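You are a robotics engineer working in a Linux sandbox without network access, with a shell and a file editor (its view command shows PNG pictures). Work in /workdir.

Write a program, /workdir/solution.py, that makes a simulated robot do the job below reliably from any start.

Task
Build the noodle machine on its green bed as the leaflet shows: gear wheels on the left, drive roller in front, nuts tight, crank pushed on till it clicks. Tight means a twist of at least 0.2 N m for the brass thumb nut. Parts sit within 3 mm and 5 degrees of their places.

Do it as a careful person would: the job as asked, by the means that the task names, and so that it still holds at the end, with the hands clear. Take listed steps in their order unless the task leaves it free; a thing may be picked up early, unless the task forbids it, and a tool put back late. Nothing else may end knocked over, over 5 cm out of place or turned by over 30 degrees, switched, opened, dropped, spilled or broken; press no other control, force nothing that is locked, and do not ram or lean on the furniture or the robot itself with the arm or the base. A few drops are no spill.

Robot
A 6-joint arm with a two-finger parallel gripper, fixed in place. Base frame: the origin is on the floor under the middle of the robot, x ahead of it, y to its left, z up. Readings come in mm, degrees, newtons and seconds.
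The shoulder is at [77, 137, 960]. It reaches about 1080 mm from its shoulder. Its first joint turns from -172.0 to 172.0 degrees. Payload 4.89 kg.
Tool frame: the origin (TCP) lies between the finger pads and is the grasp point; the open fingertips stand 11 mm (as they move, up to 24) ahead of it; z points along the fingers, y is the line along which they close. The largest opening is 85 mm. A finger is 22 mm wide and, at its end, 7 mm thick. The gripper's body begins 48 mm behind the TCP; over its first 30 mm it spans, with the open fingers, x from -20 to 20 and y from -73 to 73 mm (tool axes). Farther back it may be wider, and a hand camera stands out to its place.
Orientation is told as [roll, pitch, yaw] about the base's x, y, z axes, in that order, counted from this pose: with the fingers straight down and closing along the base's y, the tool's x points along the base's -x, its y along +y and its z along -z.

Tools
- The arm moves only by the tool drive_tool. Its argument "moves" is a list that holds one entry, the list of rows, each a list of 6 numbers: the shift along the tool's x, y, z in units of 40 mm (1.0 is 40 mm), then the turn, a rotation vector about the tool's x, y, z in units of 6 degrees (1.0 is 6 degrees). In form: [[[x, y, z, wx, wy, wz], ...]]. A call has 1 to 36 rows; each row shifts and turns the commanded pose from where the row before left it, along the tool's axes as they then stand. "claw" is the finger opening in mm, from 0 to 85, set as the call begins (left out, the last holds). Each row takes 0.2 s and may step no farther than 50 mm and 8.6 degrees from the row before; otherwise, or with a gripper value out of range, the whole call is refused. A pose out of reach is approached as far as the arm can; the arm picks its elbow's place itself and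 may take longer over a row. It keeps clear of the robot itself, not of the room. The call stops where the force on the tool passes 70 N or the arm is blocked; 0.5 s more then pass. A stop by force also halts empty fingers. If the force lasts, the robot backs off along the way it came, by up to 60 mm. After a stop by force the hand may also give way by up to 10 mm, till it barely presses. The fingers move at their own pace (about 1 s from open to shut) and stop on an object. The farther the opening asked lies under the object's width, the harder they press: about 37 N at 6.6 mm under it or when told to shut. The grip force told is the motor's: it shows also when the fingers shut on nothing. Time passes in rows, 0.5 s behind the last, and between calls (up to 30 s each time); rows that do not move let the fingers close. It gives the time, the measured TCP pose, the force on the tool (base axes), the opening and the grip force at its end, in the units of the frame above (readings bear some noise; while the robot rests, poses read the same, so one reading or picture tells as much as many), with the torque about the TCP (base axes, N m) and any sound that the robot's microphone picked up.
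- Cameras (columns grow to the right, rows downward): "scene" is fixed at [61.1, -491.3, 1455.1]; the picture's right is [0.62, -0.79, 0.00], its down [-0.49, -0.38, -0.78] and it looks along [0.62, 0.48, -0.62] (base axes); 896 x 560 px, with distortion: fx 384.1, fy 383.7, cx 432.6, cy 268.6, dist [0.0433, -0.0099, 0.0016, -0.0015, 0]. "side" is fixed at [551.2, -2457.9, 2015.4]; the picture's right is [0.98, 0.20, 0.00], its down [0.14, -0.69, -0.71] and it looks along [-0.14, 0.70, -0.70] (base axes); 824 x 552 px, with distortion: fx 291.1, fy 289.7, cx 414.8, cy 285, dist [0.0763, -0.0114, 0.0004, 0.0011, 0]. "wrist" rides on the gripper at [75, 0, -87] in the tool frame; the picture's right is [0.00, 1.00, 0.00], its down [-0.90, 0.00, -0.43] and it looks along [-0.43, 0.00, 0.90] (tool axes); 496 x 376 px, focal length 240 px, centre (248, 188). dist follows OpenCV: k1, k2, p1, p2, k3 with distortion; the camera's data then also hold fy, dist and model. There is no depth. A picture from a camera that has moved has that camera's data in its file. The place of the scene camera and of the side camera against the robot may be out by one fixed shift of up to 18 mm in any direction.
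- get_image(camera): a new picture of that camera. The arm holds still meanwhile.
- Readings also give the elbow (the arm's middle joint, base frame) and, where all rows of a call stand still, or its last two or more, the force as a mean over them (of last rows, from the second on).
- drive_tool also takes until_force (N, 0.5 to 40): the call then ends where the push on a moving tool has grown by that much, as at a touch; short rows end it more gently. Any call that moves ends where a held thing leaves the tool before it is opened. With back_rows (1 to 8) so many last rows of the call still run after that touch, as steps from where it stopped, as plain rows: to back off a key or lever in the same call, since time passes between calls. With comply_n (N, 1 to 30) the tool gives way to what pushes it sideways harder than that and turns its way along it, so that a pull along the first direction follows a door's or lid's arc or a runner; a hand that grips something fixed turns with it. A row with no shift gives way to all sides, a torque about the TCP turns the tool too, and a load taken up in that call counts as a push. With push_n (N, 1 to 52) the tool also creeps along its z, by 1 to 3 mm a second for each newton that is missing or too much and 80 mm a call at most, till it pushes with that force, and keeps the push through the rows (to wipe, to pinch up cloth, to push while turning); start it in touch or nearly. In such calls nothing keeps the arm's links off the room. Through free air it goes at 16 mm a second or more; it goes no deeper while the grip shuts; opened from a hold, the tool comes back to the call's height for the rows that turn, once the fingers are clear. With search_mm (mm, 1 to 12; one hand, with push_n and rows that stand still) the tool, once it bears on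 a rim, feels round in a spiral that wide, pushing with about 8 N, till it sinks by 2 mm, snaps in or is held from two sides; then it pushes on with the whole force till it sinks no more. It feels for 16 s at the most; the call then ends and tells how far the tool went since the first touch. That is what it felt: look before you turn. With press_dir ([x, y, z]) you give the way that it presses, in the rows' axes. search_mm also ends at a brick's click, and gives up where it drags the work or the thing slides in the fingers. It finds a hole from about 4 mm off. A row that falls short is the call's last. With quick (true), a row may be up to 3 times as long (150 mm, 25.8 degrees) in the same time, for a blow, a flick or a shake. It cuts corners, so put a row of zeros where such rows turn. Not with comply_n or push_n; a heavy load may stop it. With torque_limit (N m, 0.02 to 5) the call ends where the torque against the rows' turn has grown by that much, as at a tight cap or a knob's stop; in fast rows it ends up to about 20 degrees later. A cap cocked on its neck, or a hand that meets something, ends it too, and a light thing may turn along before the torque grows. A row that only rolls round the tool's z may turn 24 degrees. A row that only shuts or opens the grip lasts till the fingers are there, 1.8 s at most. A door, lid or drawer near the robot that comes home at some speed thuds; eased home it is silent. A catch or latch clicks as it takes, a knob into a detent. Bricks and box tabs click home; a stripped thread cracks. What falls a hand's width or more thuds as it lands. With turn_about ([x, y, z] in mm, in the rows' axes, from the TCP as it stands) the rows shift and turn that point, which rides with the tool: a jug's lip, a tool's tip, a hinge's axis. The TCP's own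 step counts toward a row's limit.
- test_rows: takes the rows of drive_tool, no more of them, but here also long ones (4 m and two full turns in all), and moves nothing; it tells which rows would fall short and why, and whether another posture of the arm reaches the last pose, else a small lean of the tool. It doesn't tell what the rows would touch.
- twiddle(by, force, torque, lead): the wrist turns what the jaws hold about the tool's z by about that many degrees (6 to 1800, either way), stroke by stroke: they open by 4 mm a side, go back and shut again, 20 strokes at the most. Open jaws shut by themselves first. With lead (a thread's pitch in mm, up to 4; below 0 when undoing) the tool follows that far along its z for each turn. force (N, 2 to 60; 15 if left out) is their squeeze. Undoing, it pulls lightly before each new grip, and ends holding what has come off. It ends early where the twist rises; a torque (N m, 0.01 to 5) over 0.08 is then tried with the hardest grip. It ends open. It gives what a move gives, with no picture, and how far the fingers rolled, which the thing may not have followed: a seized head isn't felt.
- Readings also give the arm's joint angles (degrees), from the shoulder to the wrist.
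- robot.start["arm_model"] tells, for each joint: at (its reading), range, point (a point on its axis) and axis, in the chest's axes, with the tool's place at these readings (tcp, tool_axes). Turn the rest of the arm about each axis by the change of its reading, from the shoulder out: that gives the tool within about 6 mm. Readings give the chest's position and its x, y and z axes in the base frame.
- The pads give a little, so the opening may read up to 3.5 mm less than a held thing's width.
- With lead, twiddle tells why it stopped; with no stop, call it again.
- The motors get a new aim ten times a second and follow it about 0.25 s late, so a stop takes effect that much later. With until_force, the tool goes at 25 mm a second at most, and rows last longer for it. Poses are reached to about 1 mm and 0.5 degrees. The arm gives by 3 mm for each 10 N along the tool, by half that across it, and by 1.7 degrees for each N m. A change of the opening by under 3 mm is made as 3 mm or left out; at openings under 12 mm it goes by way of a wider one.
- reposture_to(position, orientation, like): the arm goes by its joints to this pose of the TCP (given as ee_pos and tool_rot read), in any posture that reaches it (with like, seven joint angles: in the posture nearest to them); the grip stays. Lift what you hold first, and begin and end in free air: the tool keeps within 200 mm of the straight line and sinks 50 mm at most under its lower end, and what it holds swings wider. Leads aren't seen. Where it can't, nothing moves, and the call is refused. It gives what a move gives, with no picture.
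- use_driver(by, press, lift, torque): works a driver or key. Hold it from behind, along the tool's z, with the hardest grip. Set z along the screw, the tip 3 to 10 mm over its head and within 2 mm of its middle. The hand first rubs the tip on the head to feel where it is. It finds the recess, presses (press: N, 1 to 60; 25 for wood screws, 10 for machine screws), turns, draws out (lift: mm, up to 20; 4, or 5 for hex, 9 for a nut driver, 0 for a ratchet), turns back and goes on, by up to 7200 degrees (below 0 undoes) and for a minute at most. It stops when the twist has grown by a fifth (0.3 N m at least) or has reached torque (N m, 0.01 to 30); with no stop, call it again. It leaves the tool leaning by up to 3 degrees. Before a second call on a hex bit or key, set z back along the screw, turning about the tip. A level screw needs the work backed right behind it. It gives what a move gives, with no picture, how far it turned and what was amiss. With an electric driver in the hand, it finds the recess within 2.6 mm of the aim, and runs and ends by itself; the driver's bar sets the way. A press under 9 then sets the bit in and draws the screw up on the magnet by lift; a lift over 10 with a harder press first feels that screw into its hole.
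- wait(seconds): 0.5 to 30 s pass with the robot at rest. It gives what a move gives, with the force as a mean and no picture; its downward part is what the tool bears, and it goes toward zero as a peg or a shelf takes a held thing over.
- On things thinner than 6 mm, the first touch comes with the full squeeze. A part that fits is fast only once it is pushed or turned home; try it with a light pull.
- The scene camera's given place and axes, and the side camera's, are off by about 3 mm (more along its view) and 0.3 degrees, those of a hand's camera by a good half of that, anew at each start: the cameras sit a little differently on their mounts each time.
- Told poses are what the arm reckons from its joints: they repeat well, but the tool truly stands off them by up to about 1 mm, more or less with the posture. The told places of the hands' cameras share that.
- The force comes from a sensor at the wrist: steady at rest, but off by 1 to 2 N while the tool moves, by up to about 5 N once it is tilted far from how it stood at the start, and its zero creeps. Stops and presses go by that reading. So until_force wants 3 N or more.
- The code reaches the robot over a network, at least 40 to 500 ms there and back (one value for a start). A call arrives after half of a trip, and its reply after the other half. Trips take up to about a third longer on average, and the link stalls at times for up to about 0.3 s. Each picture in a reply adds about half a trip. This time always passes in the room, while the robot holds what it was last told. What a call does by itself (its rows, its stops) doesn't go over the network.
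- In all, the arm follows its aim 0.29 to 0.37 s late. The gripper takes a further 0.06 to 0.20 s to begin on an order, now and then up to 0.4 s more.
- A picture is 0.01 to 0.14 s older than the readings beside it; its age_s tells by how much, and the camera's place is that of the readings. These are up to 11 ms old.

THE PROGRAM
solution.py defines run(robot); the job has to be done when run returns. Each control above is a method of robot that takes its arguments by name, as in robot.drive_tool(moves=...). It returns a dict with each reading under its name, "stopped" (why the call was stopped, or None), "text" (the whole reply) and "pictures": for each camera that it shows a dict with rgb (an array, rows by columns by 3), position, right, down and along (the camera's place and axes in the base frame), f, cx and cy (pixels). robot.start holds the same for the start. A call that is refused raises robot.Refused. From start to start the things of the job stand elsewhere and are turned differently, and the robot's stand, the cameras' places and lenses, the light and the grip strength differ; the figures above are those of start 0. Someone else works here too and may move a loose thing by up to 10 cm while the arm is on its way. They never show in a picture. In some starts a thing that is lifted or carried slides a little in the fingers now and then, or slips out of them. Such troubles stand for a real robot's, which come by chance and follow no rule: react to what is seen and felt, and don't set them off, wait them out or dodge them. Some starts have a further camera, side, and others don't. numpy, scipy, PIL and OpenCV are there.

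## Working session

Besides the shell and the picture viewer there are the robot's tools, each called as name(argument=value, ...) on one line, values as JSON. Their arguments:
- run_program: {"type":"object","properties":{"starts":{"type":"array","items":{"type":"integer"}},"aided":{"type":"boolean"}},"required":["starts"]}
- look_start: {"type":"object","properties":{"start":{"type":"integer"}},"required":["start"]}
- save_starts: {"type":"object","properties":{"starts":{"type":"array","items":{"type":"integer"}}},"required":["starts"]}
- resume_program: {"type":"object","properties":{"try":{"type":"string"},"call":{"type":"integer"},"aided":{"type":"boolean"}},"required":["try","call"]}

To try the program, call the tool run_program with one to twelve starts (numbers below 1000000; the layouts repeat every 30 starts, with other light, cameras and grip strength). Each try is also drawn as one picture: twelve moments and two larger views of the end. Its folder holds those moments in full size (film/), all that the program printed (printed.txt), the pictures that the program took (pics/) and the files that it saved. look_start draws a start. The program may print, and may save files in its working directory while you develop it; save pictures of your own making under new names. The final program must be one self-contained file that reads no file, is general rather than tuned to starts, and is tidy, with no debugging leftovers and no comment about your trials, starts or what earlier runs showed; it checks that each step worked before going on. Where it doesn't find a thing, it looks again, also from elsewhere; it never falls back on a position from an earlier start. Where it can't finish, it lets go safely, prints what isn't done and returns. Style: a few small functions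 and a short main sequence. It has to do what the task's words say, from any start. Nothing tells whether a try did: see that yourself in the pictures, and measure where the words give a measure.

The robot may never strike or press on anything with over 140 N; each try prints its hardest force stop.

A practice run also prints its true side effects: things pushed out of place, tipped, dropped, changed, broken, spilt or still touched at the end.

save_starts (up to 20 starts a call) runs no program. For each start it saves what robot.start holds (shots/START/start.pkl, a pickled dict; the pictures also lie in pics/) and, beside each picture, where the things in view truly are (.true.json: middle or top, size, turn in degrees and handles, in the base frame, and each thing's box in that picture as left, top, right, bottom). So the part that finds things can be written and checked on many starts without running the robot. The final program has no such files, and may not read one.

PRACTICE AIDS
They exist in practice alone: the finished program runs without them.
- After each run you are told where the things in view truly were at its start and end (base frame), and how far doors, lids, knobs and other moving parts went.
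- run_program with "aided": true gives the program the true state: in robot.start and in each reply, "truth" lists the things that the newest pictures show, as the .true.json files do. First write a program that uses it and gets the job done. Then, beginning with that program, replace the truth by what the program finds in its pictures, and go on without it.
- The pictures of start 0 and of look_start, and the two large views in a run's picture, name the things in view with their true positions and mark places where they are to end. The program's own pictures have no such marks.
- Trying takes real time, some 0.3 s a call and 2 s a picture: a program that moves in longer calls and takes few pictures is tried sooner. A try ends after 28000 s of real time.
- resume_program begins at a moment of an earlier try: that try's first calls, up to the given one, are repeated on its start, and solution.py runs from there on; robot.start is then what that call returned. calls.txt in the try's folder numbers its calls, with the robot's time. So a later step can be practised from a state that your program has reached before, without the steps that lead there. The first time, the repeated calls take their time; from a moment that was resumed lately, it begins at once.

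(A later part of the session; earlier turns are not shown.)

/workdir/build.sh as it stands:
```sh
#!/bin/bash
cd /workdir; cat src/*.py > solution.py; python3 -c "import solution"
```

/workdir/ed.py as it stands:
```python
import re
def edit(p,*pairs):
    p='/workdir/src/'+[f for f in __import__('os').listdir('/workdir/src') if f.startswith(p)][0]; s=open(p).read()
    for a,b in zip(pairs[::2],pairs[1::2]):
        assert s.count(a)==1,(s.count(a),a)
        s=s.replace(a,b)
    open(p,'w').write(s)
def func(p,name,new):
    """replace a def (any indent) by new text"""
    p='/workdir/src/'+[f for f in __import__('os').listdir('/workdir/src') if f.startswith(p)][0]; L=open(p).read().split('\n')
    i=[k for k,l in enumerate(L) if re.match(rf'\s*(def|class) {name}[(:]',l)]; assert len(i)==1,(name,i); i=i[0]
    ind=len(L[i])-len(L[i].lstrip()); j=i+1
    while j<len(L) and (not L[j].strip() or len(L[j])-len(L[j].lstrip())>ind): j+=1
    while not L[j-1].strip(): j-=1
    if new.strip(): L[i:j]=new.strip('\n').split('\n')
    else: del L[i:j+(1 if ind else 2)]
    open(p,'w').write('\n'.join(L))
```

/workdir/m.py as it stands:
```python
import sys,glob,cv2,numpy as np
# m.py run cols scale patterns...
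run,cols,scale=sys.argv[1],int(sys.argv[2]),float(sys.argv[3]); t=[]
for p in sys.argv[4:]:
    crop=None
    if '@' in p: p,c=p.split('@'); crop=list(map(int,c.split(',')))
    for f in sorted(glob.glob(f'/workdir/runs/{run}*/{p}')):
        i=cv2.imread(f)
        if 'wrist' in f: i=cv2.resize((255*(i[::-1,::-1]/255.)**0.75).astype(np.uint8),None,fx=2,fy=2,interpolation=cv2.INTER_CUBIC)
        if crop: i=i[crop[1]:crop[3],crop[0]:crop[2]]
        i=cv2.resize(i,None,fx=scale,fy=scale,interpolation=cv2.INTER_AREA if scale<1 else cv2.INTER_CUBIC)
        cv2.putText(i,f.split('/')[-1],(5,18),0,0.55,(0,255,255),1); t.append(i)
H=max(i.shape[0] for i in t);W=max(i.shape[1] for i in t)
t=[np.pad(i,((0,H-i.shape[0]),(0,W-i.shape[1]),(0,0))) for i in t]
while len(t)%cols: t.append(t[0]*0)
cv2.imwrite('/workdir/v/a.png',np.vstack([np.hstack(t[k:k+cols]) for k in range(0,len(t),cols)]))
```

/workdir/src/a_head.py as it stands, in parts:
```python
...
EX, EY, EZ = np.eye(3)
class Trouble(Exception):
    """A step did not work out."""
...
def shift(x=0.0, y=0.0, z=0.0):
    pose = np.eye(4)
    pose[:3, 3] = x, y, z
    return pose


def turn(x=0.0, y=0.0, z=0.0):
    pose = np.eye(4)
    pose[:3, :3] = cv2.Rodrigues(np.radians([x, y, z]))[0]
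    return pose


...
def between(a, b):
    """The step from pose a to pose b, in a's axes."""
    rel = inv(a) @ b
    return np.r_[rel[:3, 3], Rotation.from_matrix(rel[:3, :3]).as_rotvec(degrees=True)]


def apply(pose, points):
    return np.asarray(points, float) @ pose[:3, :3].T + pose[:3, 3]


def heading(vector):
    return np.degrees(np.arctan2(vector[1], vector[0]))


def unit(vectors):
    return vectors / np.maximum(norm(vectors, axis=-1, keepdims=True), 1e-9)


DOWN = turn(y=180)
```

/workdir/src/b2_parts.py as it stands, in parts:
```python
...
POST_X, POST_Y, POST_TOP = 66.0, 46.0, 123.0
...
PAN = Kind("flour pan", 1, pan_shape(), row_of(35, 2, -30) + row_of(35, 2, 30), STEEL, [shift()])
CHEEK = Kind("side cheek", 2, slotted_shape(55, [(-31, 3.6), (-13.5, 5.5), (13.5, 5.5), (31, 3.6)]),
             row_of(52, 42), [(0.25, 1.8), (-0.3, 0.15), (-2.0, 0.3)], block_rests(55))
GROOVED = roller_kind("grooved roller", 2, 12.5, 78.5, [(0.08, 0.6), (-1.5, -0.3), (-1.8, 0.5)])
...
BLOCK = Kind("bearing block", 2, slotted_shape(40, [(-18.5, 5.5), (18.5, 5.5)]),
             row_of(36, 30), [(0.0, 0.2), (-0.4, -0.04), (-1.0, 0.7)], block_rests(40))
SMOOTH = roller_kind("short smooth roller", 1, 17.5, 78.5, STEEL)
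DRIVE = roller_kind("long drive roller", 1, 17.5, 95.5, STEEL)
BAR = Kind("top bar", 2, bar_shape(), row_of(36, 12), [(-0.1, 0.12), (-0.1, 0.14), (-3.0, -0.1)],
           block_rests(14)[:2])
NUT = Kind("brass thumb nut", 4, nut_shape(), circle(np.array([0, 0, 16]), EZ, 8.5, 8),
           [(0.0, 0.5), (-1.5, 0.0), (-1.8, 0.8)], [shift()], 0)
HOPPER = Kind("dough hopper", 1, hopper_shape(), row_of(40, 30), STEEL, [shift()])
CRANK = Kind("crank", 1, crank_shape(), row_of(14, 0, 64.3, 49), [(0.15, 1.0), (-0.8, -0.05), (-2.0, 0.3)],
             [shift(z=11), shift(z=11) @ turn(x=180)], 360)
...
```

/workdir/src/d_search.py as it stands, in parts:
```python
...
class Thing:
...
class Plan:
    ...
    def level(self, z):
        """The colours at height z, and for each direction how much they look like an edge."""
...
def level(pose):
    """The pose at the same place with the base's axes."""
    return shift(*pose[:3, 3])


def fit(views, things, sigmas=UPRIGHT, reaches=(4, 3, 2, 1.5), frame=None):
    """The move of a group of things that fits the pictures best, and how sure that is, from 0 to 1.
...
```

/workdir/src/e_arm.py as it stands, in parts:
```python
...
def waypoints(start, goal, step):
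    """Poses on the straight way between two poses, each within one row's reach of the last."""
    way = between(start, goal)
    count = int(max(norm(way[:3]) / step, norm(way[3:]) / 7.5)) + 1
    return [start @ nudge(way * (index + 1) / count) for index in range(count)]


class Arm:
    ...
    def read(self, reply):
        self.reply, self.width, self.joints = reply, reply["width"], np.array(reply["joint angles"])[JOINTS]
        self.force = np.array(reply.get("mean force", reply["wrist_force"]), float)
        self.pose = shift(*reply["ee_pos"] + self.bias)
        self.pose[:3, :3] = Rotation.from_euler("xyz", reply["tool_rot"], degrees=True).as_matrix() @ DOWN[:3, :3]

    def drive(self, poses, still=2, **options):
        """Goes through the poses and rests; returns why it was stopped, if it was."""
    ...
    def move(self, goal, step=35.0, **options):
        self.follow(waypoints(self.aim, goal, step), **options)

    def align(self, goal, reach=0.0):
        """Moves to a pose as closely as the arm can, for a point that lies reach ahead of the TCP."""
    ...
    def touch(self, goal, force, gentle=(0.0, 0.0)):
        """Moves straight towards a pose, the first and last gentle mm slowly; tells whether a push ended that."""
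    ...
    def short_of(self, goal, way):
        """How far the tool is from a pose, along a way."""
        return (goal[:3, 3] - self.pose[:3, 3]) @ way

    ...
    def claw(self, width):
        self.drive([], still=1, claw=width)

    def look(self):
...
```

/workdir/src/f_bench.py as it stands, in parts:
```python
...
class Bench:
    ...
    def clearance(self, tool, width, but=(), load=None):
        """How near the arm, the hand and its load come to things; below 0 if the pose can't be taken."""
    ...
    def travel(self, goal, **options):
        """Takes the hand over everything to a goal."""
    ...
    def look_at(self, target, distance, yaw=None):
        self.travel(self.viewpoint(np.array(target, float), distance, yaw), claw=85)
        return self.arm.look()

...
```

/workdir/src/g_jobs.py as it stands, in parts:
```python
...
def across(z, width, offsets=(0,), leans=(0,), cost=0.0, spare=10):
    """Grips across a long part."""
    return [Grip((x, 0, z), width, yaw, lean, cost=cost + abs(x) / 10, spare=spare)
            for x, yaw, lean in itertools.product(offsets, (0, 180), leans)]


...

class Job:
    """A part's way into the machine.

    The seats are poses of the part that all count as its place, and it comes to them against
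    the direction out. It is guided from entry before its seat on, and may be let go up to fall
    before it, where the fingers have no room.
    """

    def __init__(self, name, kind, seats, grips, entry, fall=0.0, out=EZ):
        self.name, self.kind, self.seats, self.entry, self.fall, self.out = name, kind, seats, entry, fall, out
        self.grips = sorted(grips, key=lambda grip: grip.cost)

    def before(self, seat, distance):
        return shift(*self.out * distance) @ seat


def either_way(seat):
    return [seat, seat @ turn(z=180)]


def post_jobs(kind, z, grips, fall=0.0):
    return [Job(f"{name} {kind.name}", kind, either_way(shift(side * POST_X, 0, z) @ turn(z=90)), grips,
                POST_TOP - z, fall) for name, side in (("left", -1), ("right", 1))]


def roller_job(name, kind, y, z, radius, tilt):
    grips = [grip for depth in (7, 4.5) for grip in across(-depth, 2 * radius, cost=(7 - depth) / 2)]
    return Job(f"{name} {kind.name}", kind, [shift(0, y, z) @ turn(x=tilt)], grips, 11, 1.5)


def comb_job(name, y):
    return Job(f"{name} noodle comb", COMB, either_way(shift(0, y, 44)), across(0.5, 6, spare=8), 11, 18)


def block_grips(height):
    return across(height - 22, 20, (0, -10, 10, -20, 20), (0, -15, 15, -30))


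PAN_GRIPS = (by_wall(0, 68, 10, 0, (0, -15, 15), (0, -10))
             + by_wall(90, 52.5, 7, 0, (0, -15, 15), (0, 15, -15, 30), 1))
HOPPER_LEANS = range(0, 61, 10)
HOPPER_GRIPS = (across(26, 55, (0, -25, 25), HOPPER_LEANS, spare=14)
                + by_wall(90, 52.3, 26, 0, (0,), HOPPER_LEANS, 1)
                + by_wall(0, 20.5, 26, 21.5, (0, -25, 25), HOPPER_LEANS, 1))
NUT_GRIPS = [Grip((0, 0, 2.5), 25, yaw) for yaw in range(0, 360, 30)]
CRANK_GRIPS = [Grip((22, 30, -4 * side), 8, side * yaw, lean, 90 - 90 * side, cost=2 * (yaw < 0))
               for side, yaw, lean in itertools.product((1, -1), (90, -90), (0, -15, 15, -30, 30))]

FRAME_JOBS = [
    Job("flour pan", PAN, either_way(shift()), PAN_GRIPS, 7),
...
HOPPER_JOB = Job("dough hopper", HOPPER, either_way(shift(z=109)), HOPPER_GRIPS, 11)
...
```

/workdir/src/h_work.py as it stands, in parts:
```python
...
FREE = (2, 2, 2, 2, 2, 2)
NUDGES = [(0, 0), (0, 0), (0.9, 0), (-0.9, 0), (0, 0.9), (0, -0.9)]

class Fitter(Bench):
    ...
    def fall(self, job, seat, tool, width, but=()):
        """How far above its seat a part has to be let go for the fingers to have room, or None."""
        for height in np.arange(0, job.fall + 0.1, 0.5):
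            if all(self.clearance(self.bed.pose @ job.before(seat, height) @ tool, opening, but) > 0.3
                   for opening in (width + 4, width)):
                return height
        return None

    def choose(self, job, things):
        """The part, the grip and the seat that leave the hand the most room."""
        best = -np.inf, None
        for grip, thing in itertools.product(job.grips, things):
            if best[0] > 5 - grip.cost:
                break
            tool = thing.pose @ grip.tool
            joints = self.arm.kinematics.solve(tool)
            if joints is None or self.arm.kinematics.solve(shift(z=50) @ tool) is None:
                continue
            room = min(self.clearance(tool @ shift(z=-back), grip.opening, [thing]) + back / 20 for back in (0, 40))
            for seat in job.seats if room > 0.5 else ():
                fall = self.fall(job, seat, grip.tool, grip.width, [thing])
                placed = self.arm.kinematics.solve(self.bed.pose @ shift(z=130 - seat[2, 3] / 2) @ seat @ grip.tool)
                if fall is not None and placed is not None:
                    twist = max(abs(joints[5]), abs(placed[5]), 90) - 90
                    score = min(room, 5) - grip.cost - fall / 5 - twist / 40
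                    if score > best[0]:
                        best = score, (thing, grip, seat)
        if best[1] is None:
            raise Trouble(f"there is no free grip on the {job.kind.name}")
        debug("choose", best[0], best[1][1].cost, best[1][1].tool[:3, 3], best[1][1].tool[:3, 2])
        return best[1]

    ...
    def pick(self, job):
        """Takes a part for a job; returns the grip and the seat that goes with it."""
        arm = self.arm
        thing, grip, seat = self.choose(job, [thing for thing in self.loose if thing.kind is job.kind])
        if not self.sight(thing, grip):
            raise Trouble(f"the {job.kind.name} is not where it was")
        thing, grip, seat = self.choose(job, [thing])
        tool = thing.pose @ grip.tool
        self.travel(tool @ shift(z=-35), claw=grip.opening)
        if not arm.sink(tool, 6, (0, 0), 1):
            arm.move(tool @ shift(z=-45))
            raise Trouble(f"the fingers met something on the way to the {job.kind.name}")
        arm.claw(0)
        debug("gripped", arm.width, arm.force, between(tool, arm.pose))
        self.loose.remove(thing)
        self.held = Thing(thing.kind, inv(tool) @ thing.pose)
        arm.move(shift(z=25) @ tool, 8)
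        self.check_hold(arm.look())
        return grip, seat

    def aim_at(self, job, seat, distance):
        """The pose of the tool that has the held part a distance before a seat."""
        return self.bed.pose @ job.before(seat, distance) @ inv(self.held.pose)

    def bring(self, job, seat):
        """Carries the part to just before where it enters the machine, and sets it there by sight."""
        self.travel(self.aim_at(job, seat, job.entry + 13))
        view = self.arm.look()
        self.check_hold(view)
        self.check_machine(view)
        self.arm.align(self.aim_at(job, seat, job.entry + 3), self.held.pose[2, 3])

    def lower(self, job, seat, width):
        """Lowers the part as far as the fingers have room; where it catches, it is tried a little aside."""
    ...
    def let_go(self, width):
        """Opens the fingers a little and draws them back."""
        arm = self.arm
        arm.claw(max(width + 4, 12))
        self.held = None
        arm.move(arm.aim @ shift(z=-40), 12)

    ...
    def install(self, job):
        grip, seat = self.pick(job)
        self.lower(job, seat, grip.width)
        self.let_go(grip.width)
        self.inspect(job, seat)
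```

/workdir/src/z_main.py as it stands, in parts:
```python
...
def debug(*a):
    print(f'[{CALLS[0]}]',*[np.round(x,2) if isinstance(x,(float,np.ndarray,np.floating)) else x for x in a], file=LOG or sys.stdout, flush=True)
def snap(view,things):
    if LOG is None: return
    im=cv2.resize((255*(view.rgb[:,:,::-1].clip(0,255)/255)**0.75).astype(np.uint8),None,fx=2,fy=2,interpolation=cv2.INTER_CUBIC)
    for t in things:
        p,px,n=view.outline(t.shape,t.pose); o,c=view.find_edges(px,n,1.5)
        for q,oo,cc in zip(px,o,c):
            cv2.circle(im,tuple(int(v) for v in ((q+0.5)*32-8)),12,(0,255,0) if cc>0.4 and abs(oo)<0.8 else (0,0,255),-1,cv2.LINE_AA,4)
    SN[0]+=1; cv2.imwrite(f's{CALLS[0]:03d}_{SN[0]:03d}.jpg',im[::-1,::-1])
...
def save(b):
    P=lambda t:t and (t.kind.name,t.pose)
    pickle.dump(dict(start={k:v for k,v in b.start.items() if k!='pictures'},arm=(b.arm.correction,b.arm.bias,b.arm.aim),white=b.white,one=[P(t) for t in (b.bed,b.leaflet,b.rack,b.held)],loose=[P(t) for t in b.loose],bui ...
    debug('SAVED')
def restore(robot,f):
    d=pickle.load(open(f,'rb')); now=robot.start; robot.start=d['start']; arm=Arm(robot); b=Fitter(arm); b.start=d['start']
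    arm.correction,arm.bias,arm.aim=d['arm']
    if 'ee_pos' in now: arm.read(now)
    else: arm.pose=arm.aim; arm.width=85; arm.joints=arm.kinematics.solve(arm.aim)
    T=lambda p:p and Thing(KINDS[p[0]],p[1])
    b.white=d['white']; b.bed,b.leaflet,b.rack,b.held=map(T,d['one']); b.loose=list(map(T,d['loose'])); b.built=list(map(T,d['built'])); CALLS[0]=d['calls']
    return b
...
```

View /workdir/v/a.png

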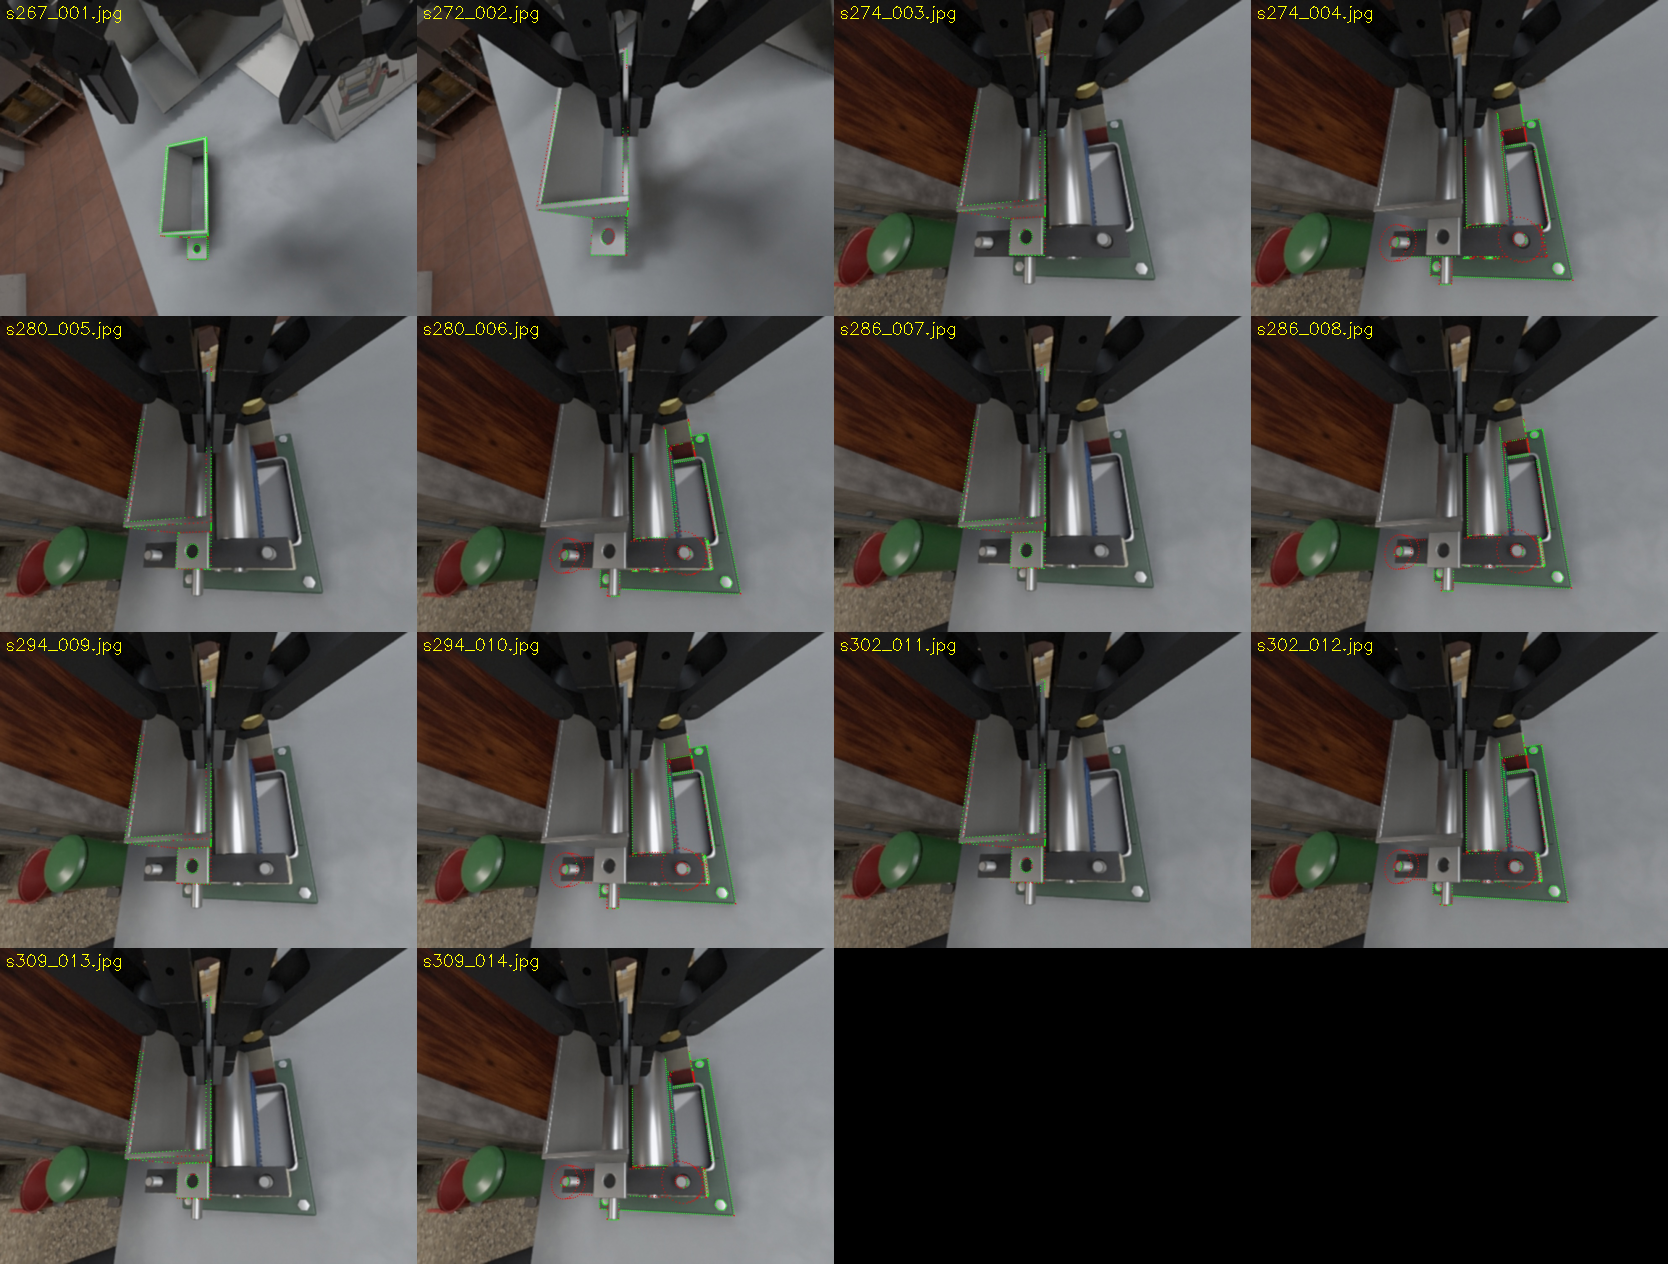

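```bash
cd /workdir && cat > exp.py <<'E'
b=restore(robot,'/workdir/runs/016_start0/state265.pkl'); arm=b.arm
job=HOPPER_JOB
grip,seat=b.pick(job)
for mode in ('firm','search','comply'):
  for x,y in ((0,0),(-1,0),(0,-1.2)):
    s=shift(x,y)@seat
    b.bring(job,s); goal=b.aim_at(job,s,0)
    Z=lambda: between(b.bed.pose@level(inv(b.bed.pose)@goal),arm.pose)[:3]
    F=lambda: arm.force@b.bed.pose[:3,:3]
    if mode=='firm':
        arm.touch(b.aim_at(job,s,2),14,(12,0))
    elif mode=='search':
        arm.touch(b.aim_at(job,s,4),4,(12,0)); debug('   touch',Z(),F())
        arm.drive([],still=5,push_n=8,search_mm=3,press_dir=(-EZ@arm.aim[:3,:3]).tolist()); arm.aim=arm.pose
    else:
        arm.drive(waypoints(arm.aim,b.aim_at(job,s,2),0.7),comply_n=2,until_force=12); arm.aim=arm.pose
    debug('RESULT',mode,x,y,Z(),F(),arm.reply['t'],arm.reply['text'].split('\n')[-1][:200])
    arm.move(shift(z=15)@arm.aim,10)
E
```

```text
(no output)
```

resume_program(try="016_start0", call=265)

```text
start 0: the program ran to its end; ended at 817 s after 57 calls; force stops 0; side effects: nm hopper is still touched; picture: runs/019_start0/film.png
truly, at the start (base frame, mm): flour pan middle [772.0, -282.0, 751.0], turned -43.0 degrees; side cheek middle [430.0, -232.0, 768.0], turned 109.0 degrees; bearing block middle [530.0, -99.0, 760.0], turned 47.0 degrees; top bar middle [547.0, -263.0, 752.0], turned 30.0 degrees; side cheek middle [665.0, -341.0, 768.0], turned -53.0 degrees; bearing block middle [642.0, -411.0, 760.0], turned -47.0 degrees; top bar middle [571.0, -402.0, 752.0], turned -42.0 degrees; noodle comb middle [714.0, 117.0, 773.0], turned -128.0 degrees; noodle comb middle [740.0, 97.0, 773.0], turned -128.0 degrees; grooved roller middle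 [773.0, 77.0, 780.0], turned -38.0 degrees; grooved roller middle [809.0, 50.0, 780.0], turned -38.0 degrees; long drive roller middle [843.0, 12.0, 780.0], turned -38.0 degrees; short smooth roller middle [891.0, -13.0, 780.0], turned -38.0 degrees; dough hopper middle [1065.0, -174.0, 760.0], turned 104.0 degrees; brass thumb nut middle [379.0, -301.0, 748.0], turned -157.0 degrees; brass thumb nut middle [479.0, -341.0, 748.0], turned -160.0 degrees
truly, at the end (base frame, mm): flour pan middle [661.0, -139.0, 765.0], turned 45.0 degrees; side cheek middle [707.0, -91.0, 781.0], turned 135.0 degrees; bearing block middle [615.0, -185.0, 829.0], turned -45.0 degrees; top bar middle [708.0, -91.0, 861.0], turned -44.0 degrees; side cheek middle [614.0, -184.0, 781.0], turned -45.0 degrees; bearing block middle [708.0, -91.0, 829.0], turned -45.0 degrees; top bar middle [615.0, -183.0, 861.0], turned -45.0 degrees; noodle comb middle [682.0, -160.0, 793.0], turned -135.0 degrees; noodle comb middle [639.0, -115.0, 793.0], turned -135.0 degrees; long drive roller middle [645.0, -128.0, 843.0], turned -45.0 degrees; short smooth roller middle [678.0, -147.0, 843.0], turned -45.0 degrees; dough hopper middle [660.0, -136.0, 905.0], turned -135.0 degrees; brass thumb nut middle [740.0, -124.0, 871.0], turned 139.0 degrees; brass thumb nut middle [479.0, -341.0, 748.0], turned -160.0 degrees; brass thumb nut middle [393.0, -367.0, 748.0], turned 150.0 degrees; brass thumb nut middle [475.0, -407.0, 748.0], turned -146.0 degrees
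real 292
```

```bash
cd /workdir && cat runs/019_start0/log.txt | grep -v '^  \|travel\|machine' | cut -c1-320
```

```text
[265] choose 4.0 1.0 [ 0.   29.3  48.33] [-0.   -0.37 -0.93]
[267]   see dough hopper 0.93 [ 0.31 -0.03  0.05  0.06]
[267] choose 4.0 1.0 [ 0.   29.3  48.33] [-0.   -0.37 -0.93]
[270] gripped 2.9 [ 0.03  0.49 -0.12] [ 0.39 -0.04 -0.05  0.    0.33 -0.01]
[272] hold 0.7 [ 0.04  0.23  0.74 -0.28 -0.67 -0.19] 2.9 [ 0.12  0.62 -1.96]
[274] hold 0.68 [ 0.62 -0.08 -1.9   0.57 -0.4   0.22] 2.9 [-0.62  0.47 -1.  ]
[276] RESULT firm 0 0 [-0.15  0.83  2.62] [ 0.16 -0.32 -0.18] 720.3 chest axes: [[1.0, 0.0, 0.0], [0.0, 1.0, 0.0], [0.0, 0.0, 1.0]]
[279] hold 0.68 [ 0.18 -0.   -0.15  0.05 -0.22  0.03] 2.9 [-0.67  0.09 -0.76]
[281] RESULT firm -1 0 [0.68 0.85 1.8 ] [ 1.17 -0.08 -0.54] 728.8 chest axes: [[1.0, 0.0, 0.0], [0.0, 1.0, 0.0], [0.0, 0.0, 1.0]]
[284] hold 0.72 [ 0.17 -0.03 -0.24  0.03 -0.48  0.04] 2.9 [-0.59  0.07 -0.95]
[287] RESULT firm 0 -1.2 [ 0.57  0.63 12.05] [ 0.49 -1.48  2.1 ] 737.8 stopped in row 8: the force on the tool changed by as much as was asked; the commanded pose now lies on the row's line, as far along as the tool got
[290] hold 0.7 [ 0.05 -0.    0.14 -0.1  -0.24 -0.08] 2.9 [-0.71  0.15 -0.73]
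[292]    touch [ 0.44  0.46 10.57] [ 0.57  0.14 -0.7 ]
[293] RESULT search 0 0 [ 1.43  3.86 -0.03] [ 0.54 -0.32  6.03] 762.9 chest axes: [[1.0, 0.0, 0.0001], [0.0, 1.0, -0.0002], [-0.0001, 0.0002, 1.0]]
[296] hold 0.69 [ 0.26 -0.   -0.49 -0.05 -0.94 -0.01] 2.9 [-0.73  0.09 -0.82]
[298]    touch [ 0.82  0.86 11.07] [ 1.48  0.07 -0.1 ]
[299] RESULT search -1 0 [1.32 1.07 0.97] [1.48 0.79 4.13] 773.6 stopped in row 5: it sank and bears again, or is held from two sides; the commanded pose is now the measured one
[302] hold 0.71 [ 0.24 -0.03 -0.06 -0.02 -0.6   0.  ] 2.9 [-0.41 -0.09 -0.91]
[304]    touch [ 0.13  1.24 11.27] [ 0.5 -0.5 -0.8]
[305] RESULT search 0 -1.2 [0.77 1.45 0.67] [1.41 0.69 3.93] 784.1 stopped in row 5: it sank and bears again, or is held from two sides; the commanded pose is now the measured one
[308] hold 0.69 [ 0.11  0.04  0.8  -0.09 -0.82  0.02] 2.9 [-0.67  0.04 -1.13]
[310] RESULT comply 0 0 [ 0.86 -0.04  2.84] [ 0.11 -0.54 -0.84] 794.1 chest axes: [[1.0, 0.0, 0.0], [0.0, 1.0, 0.0], [0.0, 0.0, 1.0]]
[313] hold 0.71 [-0.01 -0.03 -0.18  0.07  0.09 -0.01] 2.9 [-0.49 -0.15 -0.97]
[315] RESULT comply -1 0 [ 2.89 -0.41  4.81] [ 0.91 -0.24 -0.05] 804.2 chest axes: [[1.0, 0.0, 0.0], [0.0, 1.0, 0.0], [0.0, 0.0, 1.0]]
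[318] hold 0.72 [ 0.42 -0.01 -0.12 -0.08 -1.28 -0.07] 2.9 [-0.48 -0.02 -0.82]
[321] RESULT comply 0 -1.2 [0.89 0.1  7.2 ] [1.44 1.08 2.74] 815.7 chest axes: [[1.0, 0.0, 0.0], [0.0, 1.0, 0.0001], [0.0, -0.0001, 1.0]]
```

```bash
cd /workdir && python3 m.py 019_start0 2 1.6 's272*@220,80,720,640' 's274_003*@220,80,720,640'
```

```text
(no output)
```

View /workdir/v/a.png

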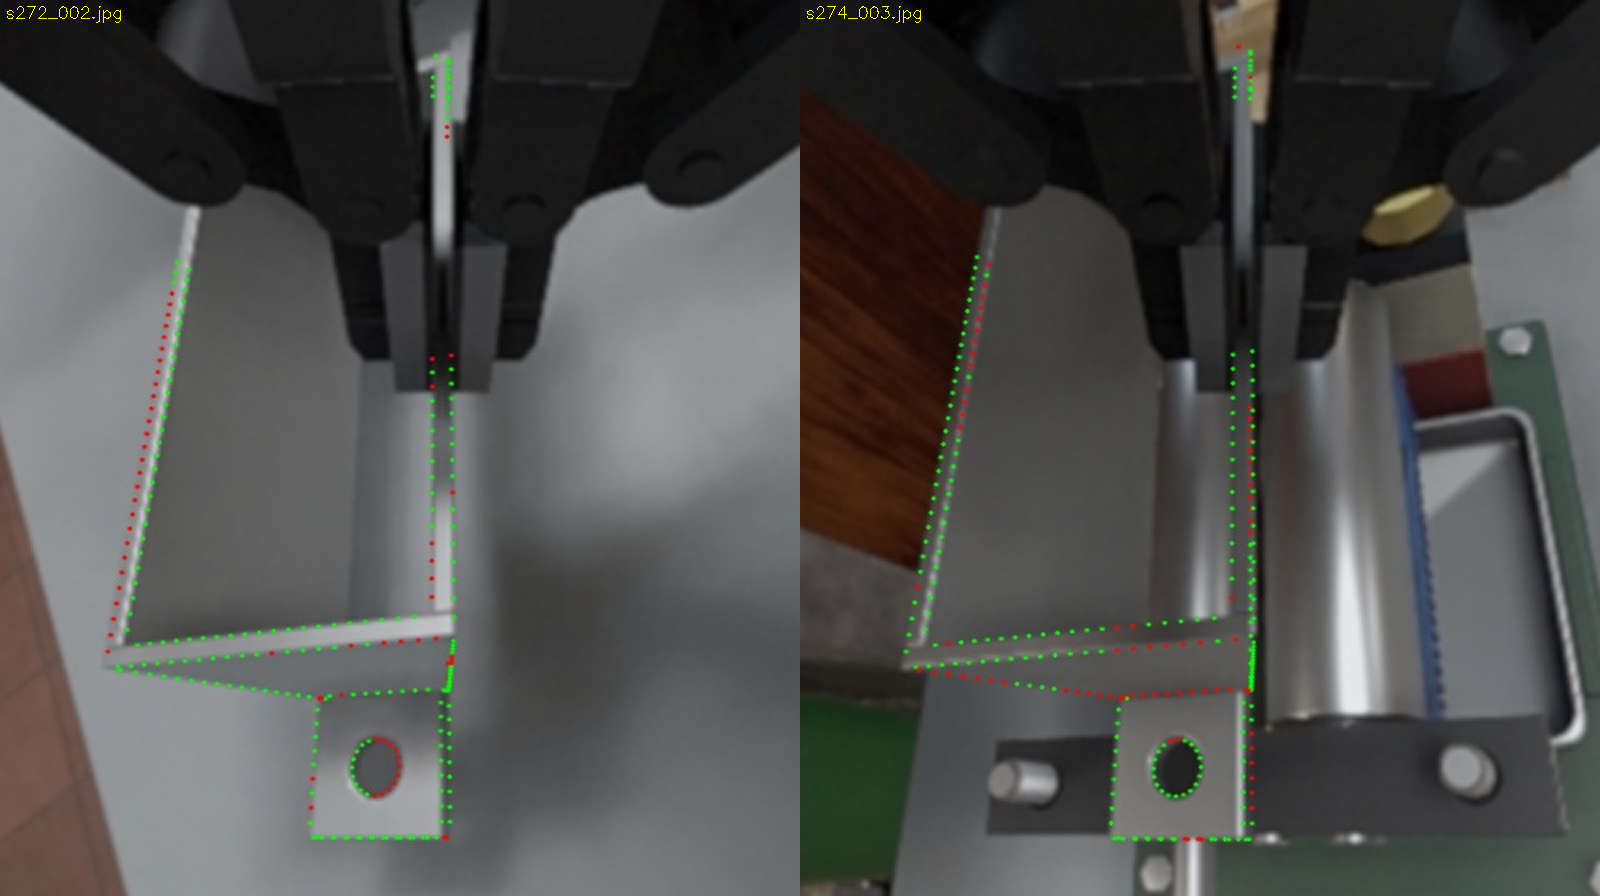

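```bash
cd /workdir && python3 - <<'E'
from ed import *
func('g_','Job','''
class Job:
    """A part's way into the machine.

    The seats are poses of the part that all count as its place, and it comes to them against
    the direction out. It is guided from entry before its seat on, and slides freely till stop
    before it. Where the fingers have no room, it may be let go up to fall before its seat.
    """

    def __init__(self, name, kind, seats, grips, entry, fall=0.0, stop=0.0, out=EZ):
        self.name, self.kind, self.seats, self.out = name, kind, seats, out
        self.entry, self.fall, self.stop = entry, fall, stop
        self.grips = sorted(grips, key=lambda grip: grip.cost)

    def before(self, seat, distance):
        return shift(*self.out * distance) @ seat
''')
s=open('src/g_jobs.py').read()
s=s[:s.index('FRAME_JOBS')]+'''JOBS = [Job("flour pan", PAN, either_way(shift()), PAN_GRIPS, 7),
        *post_jobs(CHEEK, 0, block_grips(55)),
        roller_job("back", GROOVED, 13.5, 49, 12.5, 0), roller_job("front", GROOVED, -13.5, 49, 12.5, 50),
        comb_job("back", 31), comb_job("front", -31),
        *post_jobs(BLOCK, 55, block_grips(40)),
        roller_job("back", SMOOTH, 18.5, 89, 17.5, 0), roller_job("front", DRIVE, -18.5, 89, 17.5, 45),
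        *post_jobs(BAR, 95, across(3, 20, (0, -10, 10, -20, 20), (0, -15, 15, -30)), 12),
        nut_job("back left", -1, 1), nut_job("front right", 1, -1),
        nut_job("back right", 1, 1), nut_job("front left", -1, -1),
        Job("dough hopper", HOPPER, either_way(shift(z=109)), HOPPER_GRIPS, 11),
        Job("crank", CRANK, [SHAFT @ turn(x=roll) for roll in (15, 30, 45, 135, 150, 165)], CRANK_GRIPS,
            17.5, 4, 3, EX)]
'''
s=s.replace('''def block_grips(''','''def nut_job(name, i, j):
    seats = [shift(i * POST_X, j * POST_Y, 109) @ turn(z=yaw) for yaw in range(0, 360, 90)]
    return Job(f"{name} thumb nut", NUT, seats, NUT_GRIPS, 14, 8, 8)


def block_grips(''').replace("PAN_GRIPS = (","SHAFT = shift(78, -18.5, 89)\nPAN_GRIPS = (").replace("(0, -25, 25), HOPPER_LEANS, 1))","(0, -25, 25), HOPPER_LEANS, 2))").replace("(0,), HOPPER_LEANS, 1)","(0,), HOPPER_LEANS, 2)")
open('src/g_jobs.py','w').write(s)
func('e_','sink','''
    def sink(self, goal, gentle, slack):
        """Touches on towards a pose, more firmly where it sticks; tells whether the tool came within slack."""
        way, force = unit(goal[:3, 3] - self.aim[:3, 3]), 6
        for _ in range(6):
            before = self.short_of(goal, way)
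            if not self.touch(goal, force, gentle) or self.short_of(goal, way) < slack:
                return True
            debug("touched", force, before, self.short_of(goal, way), self.force)
            if force > 10 and before - self.short_of(goal, way) < 1.5:
                break
            force = min(force + 3, 12)
        return False

    def press(self, way, force, **options):
        """Pushes along a way with a force; returns the robot's reply."""
        self.drive([], still=6, push_n=force, press_dir=(way @ self.aim[:3, :3]).tolist(), **options)
        self.aim = self.pose
        return self.reply["text"]

    def twiddle(self, **options):
        """Turns what is between the fingers; tells whether the twist rose to the torque."""
        self.read(self.robot.twiddle(**options))
        self.aim = self.pose
        debug("twiddle", self.reply["text"].split("\\n")[-3:])
        return "torque asked" in str(self.reply["stopped"])
''')
edit('h_',"arm.sink(tool, 6, (0, 0), 1)","arm.sink(tool, (0, 0), 1.5)",
"for height in np.arange(0, job.fall + 0.1, 0.5):","for height in np.arange(job.stop, job.fall + 0.1, 0.5):",
"NUDGES = [(0, 0), (0, 0), (0.9, 0), (-0.9, 0), (0, 0.9), (0, -0.9)]","TIGHT, PITCH = 0.35, 1.25")
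func('h_','lower','''
    def insert(self, job, seat, width):
        """Takes the part in as far as the fingers have room; where it catches, the hand feels for the way."""
        arm, way = self.arm, -self.bed.pose[:3, :3] @ job.out
        for _ in range(3):
            self.bring(job, seat)
            fall = self.fall(job, seat, inv(self.held.pose), width)
            debug("fall", fall, between(self.aim_at(job, seat, job.entry + 3), arm.pose))
            if fall is None:
                raise Trouble(f"the {job.kind.name} has slid too far in the fingers")
            depth, slack = (fall, 1.5) if fall > job.stop else (fall - 1.5, 4)
            goal = self.aim_at(job, seat, depth)
            if arm.sink(goal, (8, 4), slack):
                debug("lowered", arm.short_of(goal, way), arm.force, bool(arm.reply["stopped"]))
                return
            arm.press(way, 8, search_mm=3)
            left = arm.short_of(goal, way)
            debug("searched", left, between(goal, arm.pose), arm.reply["stopped"])
            if left < slack or arm.sink(shift(*way * left) @ arm.aim, (8, 4), slack):
                return
            out = -way * (job.entry + 8 - depth - arm.short_of(goal, way))
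            arm.move(shift(*out) @ arm.aim, 10)
        raise Trouble(f"the {job.kind.name} does not go in")
''')
edit('h_',"self.lower(job, seat, grip.width)","self.insert(job, seat, grip.width)")
E
./build.sh; cat > exp.py <<'E'
b=restore(robot,'/workdir/runs/016_start0/state265.pkl'); arm=b.arm
job=JOBS[14]
grip,seat=b.pick(job); b.insert(job,seat,grip.width); arm.claw(35); b.held=None
seat=b.bed.pose@seat; H=8.0
for k in range(4):
    tool=shift(*seat[:3,3])@shift(z=H)@turn(z=heading(-arm.pose[:3,0]))@NUT_GRIPS[0].tool
    arm.align(tool)
    done=arm.twiddle(by=900,force=15,torque=0.35,lead=1.25)
    v=arm.look(); g=shift(z=max(H-3,0))@seat
    m,s=fit([v],[Thing(NUT,g)],(.5,.5,4,.01,.01,.01),(6,4,2,1.5)); H=(m@g)[2,3]-seat[2,3]; debug('H',H,s,between(g,m@g),between(tool,arm.pose))
    if done: break
arm.move(arm.aim@shift(z=-40),12); b.built.append(Thing(NUT,seat)); save(b)
for j,(i,k) in enumerate(((1,1),(-1,-1))): b.built.append(Thing(NUT,b.bed.pose@shift(66*i,46*k,109)))
b.install(JOBS[17]); save(b)
job=JOBS[18]
grip,seat=b.pick(job); debug(seat)
b.insert(job,seat,grip.width); snap(arm.look(),[])
b.let_go(grip.width); snap(arm.look(),[])
v=b.look_at(apply(b.bed.pose,(90,-18,80)),220,heading(-b.bed.pose[:3,0])); snap(v,[]); save(b)
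E
```

```text
(no output)
```

resume_program(try="016_start0", call=265)

```text
start 0: the program ran to its end; ended at 954 s after 47 calls; force stops 0; side effects: nm crank is still touched; picture: runs/020_start0/film.png
truly, at the start (base frame, mm): flour pan middle [772.0, -282.0, 751.0], turned -43.0 degrees; side cheek middle [430.0, -232.0, 768.0], turned 109.0 degrees; bearing block middle [530.0, -99.0, 760.0], turned 47.0 degrees; top bar middle [547.0, -263.0, 752.0], turned 30.0 degrees; side cheek middle [665.0, -341.0, 768.0], turned -53.0 degrees; bearing block middle [642.0, -411.0, 760.0], turned -47.0 degrees; top bar middle [571.0, -402.0, 752.0], turned -42.0 degrees; noodle comb middle [714.0, 117.0, 773.0], turned -128.0 degrees; noodle comb middle [740.0, 97.0, 773.0], turned -128.0 degrees; grooved roller middle [773.0, 77.0, 780.0], turned -38.0 degrees; grooved roller middle [809.0, 50.0, 780.0], turned -38.0 degrees; long drive roller middle [843.0, 12.0, 780.0], turned -38.0 degrees; short smooth roller middle [891.0, -13.0, 780.0], turned -38.0 degrees; dough hopper middle [1065.0, -174.0, 760.0], turned 104.0 degrees; brass thumb nut middle [379.0, -301.0, 748.0], turned -157.0 degrees; brass thumb nut middle [479.0, -341.0, 748.0], turned -160.0 degrees
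truly, at the end (base frame, mm): flour pan middle [661.0, -139.0, 765.0], turned 45.0 degrees; bearing block middle [615.0, -185.0, 829.0], turned -45.0 degrees; top bar middle [708.0, -92.0, 861.0], turned -44.0 degrees; side cheek middle [614.0, -184.0, 781.0], turned -45.0 degrees; bearing block middle [708.0, -91.0, 829.0], turned -45.0 degrees; top bar middle [614.0, -185.0, 861.0], turned -45.0 degrees; noodle comb middle [682.0, -160.0, 793.0], turned -135.0 degrees; noodle comb middle [639.0, -115.0, 793.0], turned -135.0 degrees; grooved roller middle [673.0, -143.0, 803.0], turned -45.0 degrees; grooved roller middle [654.0, -125.0, 803.0], turned -45.0 degrees; long drive roller middle [645.0, -128.0, 843.0], turned -45.0 degrees; short smooth roller middle [678.0, -147.0, 843.0], turned -45.0 degrees; dough hopper middle [661.0, -138.0, 883.0], turned -135.0 degrees; brass thumb nut middle [740.0, -124.0, 871.0], turned 139.0 degrees; brass thumb nut middle [479.0, -341.0, 748.0], turned -160.0 degrees; brass thumb nut middle [393.0, -367.0, 748.0], turned 150.0 degrees
    ~~~~^^^^^^^^^^^^^^^^^^^^^^^^^^^^^^^^^^^^^^^^^^^^^^^^^^^^^^^^^^^^^^^^^^^^^^^^
  File "<string>", line 17, in <module>
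  File "solution.py", line 1236, in insert
    raise Trouble(f"the {job.kind.name} has slid too far in the fingers")
<run_path>.Trouble: the crank has slid too far in the fingers

real 339
```

```bash
cd /workdir && cat runs/020_start0/log.txt | grep -v '^  \|travel\|  see' | cut -c1-220; ls runs/020_start0/s*.jpg | tail -8
```

```text
[265] choose 3.4 0.0 [-0.    0.   25.96] [ 0.  0. -1.]
[267] choose 3.4 0.0 [-0.    0.   25.96] [ 0.  0. -1.]
[270] gripped 25.2 [ 0.65  0.09 -0.1 ] [-0.05  0.05  0.23  0.   -0.2   0.1 ]
[272] hold 0.86 [ 0.26  0.08  0.11  0.28 -0.24  0.  ] 25.2 [ 0.52  0.06 -0.78]
[274] hold 0.89 [ 0.3   0.03 -0.41  0.04 -0.12  0.  ] 25.2 [ 0.57  0.27 -0.55]
[274] machine 0.48 [ 0.03  0.1   0.05 -0.    0.   -0.04]
[275] fall 8.0 [ 0.63  0.13  0.76 -0.17 -0.45 -0.08]
[276] lowered 1.64 [-0.69  0.99  3.95] False
[279] twiddle ['chest axes: [[1.0, 0.0, 0.0], [0.0, 1.0, 0.0], [0.0, 0.0, 1.0]]', 'fingers rolled: 900.0', 'strokes: 7']
[280] H 4.4 0.79 [-0.21  0.12 -0.6  -0.   -0.   -0.  ] [ 0.06  0.31  2.17 -0.   -0.3  -0.2 ]
[282] twiddle ['chest axes: [[1.0, 0.0, 0.0], [0.0, 1.0, 0.0], [0.0, 0.0, 1.0]]', 'fingers rolled: 900.0', 'strokes: 7']
[283] H 1.6 0.74 [-0.18  0.26  0.2  -0.   -0.   -0.  ] [-0.09  0.22  3.65 -0.1   0.4  -0.6 ]
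[285] twiddle ['fingers rolled: 379.0', 'strokes: 5', 'stopped: the twist at the wrist rose to the torque asked for']
[286] H 0.28 0.78 [-0.2   0.15  0.28 -0.   -0.   -0.  ] [ -0.05   0.29   1.65  -0.09  -0.29 -35.6 ]
[287] SAVED
[287] choose 3.0 2.0 [ 0.   29.3  48.33] [-0.   -0.37 -0.93]
[289] choose 3.0 2.0 [ 0.   29.3  48.33] [-0.   -0.37 -0.93]
[292] gripped 2.9 [ 0.1   0.48 -0.35] [-0.86 -0.37 -0.85 -0.2   0.19  0.07]
[294] hold 0.69 [ 1.07  0.24  1.28 -0.31 -0.59 -0.23] 2.9 [-0.21  0.08 -2.42]
[296] hold 0.75 [ 0.61 -0.14 -1.55  0.35 -0.51  0.15] 2.9 [-0.76 -0.29 -1.38]
[296] machine 0.59 [-0.11 -0.29  0.27 -0.    0.    0.01]
[297] fall 0.0 [ 0.28  0.07 -0.34  0.23 -0.03 -0.06]
[298] lowered 2.34 [-1.87 -0.92  4.63] False
[302] machine 0.66 [ 0.09  0.36  0.36 -0.   -0.   -0.01]
[302] inspect dough hopper 0.86 [ 0.25  0.    1.25  0.07 -0.27  0.39]
[302] SAVED
[302] choose 4.3 0.0 [22.   30.   19.97] [ 0.  0. -1.]
[304] choose 4.3 0.0 [22.   30.   19.97] [ 0.  0. -1.]
[307] gripped 8.1 [ 0.34 -0.34 -0.35] [ 0.01 -0.4   0.01  0.3   0.2   0.12]
[309] hold 0.81 [ 0.01  0.13  0.05 -0.84 -0.51 -0.7 ] 8.1 [ 0.27 -0.1  -1.54]
[309] [[  1.     0.     0.    78.  ]
 [  0.     0.87  -0.5  -18.5 ]
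 [  0.     0.5    0.87  89.  ]
 [  0.     0.     0.     1.  ]]
[311] hold 0.8 [ 0.21 -0.13 -0.2  -0.19 -0.19  0.11] 8.1 [ 2.54 -0.74 -1.96]
[311] machine 0.4 [ 0.21 -0.26 -0.38  0.   -0.   -0.06]
[312] fall None [ 0.46  0.01  0.46 -0.25 -0.09 -0.29]
Traceback (most recent call last):
<run_path>.Trouble: the crank has slid too far in the fingers
runs/020_start0/s296_007.jpg
runs/020_start0/s296_008.jpg
runs/020_start0/s302_009.jpg
runs/020_start0/s302_010.jpg
runs/020_start0/s304_011.jpg
runs/020_start0/s309_012.jpg
runs/020_start0/s311_013.jpg
runs/020_start0/s311_014.jpg
```

```bash
cd /workdir && python3 - <<'E'
from ed import *
edit('g_',"17.5, 4, 3, EX","17.5, 8, 3, EX")
edit('h_',"""                    score = min(room, 5) - grip.cost - fall / 5 - twist / 40
""","""                    snug = 3 - self.clearance(self.bed.pose @ job.before(seat, fall) @ grip.tool, grip.width + 4)
                    score = min(room, 5) - grip.cost - (fall - job.stop) / 5 - twist / 40 - max(snug, 0) / 2
""")
E
./build.sh; ls runs/020_start0/*.pkl; cat > exp.py <<'E'
b=restore(robot,'/workdir/runs/020_start0/state302.pkl'); arm=b.arm
job=JOBS[18]
grip,seat=b.pick(job); debug(seat)
b.insert(job,seat,grip.width); snap(arm.look(),[]); debug(arm.reply['text'].split('\n')[-2:])
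b.let_go(grip.width); snap(arm.look(),[])
v=b.look_at(apply(b.bed.pose,(90,-18,80)),220,heading(-b.bed.pose[:3,0])); snap(v,[]); save(b)
way=-b.bed.pose[:3,0]
tool=b.bed.pose@shift(78+26+11,-18.5,83)@turn(z=180)@DOWN@shift(z=-24)
b.travel(shift(*-way*22)@tool,claw=0)
arm.touch(shift(*way*3)@tool,8); debug('touch',arm.short_of(tool,way),arm.force,arm.reply['text'].split('\n')[-2:]); snap(arm.look(),[])
for f in (20,35,50):
    t=arm.press(way,f); debug('press',f,arm.short_of(tool,way),between(tool,arm.pose),arm.force,t.split('\n')[-2:]); 
snap(arm.look(),[])
arm.move(shift(*-way*22)@tool,10)
v=b.look_at(apply(b.bed.pose,(90,-18,80)),220,heading(b.bed.pose[:3,1])); snap(v,[]); save(b)
E
```

```text
runs/020_start0/state287.pkl
runs/020_start0/state302.pkl
```

resume_program(try="020_start0", call=302)

```text
start 0: the program ran to its end; ended at 934 s after 1 calls; force stops 1, the hardest at 111 N; side effects: nm idle is still touched; picture: runs/021_start0/film.png
truly, at the start (base frame, mm): flour pan middle [772.0, -282.0, 751.0], turned -43.0 degrees; side cheek middle [430.0, -232.0, 768.0], turned 109.0 degrees; bearing block middle [530.0, -99.0, 760.0], turned 47.0 degrees; top bar middle [547.0, -263.0, 752.0], turned 30.0 degrees; side cheek middle [665.0, -341.0, 768.0], turned -53.0 degrees; bearing block middle [642.0, -411.0, 760.0], turned -47.0 degrees; top bar middle [571.0, -402.0, 752.0], turned -42.0 degrees; noodle comb middle [714.0, 117.0, 773.0], turned -128.0 degrees; noodle comb middle [740.0, 97.0, 773.0], turned -128.0 degrees; grooved roller middle [773.0, 77.0, 780.0], turned -38.0 degrees; grooved roller middle [809.0, 50.0, 780.0], turned -38.0 degrees; long drive roller middle [843.0, 12.0, 780.0], turned -38.0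 degrees; short smooth roller middle [891.0, -13.0, 780.0], turned -38.0 degrees; dough hopper middle [1065.0, -174.0, 760.0], turned 104.0 degrees; brass thumb nut middle [379.0, -301.0, 748.0], turned -157.0 degrees; brass thumb nut middle [479.0, -341.0, 748.0], turned -160.0 degrees
truly, at the end (base frame, mm): flour pan middle [661.0, -139.0, 765.0], turned 45.0 degrees; side cheek middle [707.0, -91.0, 781.0], turned 135.0 degrees; bearing block middle [614.0, -185.0, 829.0], turned -45.0 degrees; top bar middle [708.0, -92.0, 861.0], turned -44.0 degrees; side cheek middle [614.0, -184.0, 781.0], turned -45.0 degrees; bearing block middle [708.0, -91.0, 829.0], turned -45.0 degrees; top bar middle [614.0, -185.0, 861.0], turned -45.0 degrees; noodle comb middle [682.0, -160.0, 793.0], turned -135.0 degrees; noodle comb middle [639.0, -115.0, 793.0], turned -135.0 degrees; grooved roller middle [673.0, -143.0, 803.0], turned -45.0 degrees; grooved roller middle [654.0, -125.0, 803.0], turned -45.0 degrees; long drive roller middle [645.0, -128.0, 843.0], turned -45.0 degrees; short smooth roller middle [676.0, -148.0, 843.0], turned 136.0 degrees; dough hopper middle [975.0, -178.0, 759.0], turned 128.0 degrees; brass thumb nut middle [740.0, -124.0, 871.0], turned 139.0 degrees; brass thumb nut middle [479.0, -341.0, 748.0], turned -160.0 degrees
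^^^^^^^^^^^^^
  File "solution.py", line 735, in follow
    raise Trouble(f"the arm was stopped: {stopped}")
<run_path>.Trouble: the arm was stopped: stopped in row 21: the force on the tool passed its limit at 111 N (the readings are from after the stop); the commanded pose is now the measured one

real 11
```

```bash
cd /workdir && cat runs/021_start0/log.txt | grep -v '^  \|travel\|  see' | cut -c1-260; python3 m.py 021_start0 4 0.42 's*.jpg'
```

```text
[302] choose 4.0 1.0 [22.   36.2  19.16] [-0.   -0.26 -0.97]Traceback (most recent call last):
  File "/workdir/m.py", line 13, in <module>
    H=max(i.shape[0] for i in t);W=max(i.shape[1] for i in t)
ValueError: max() iterable argument is empty
```

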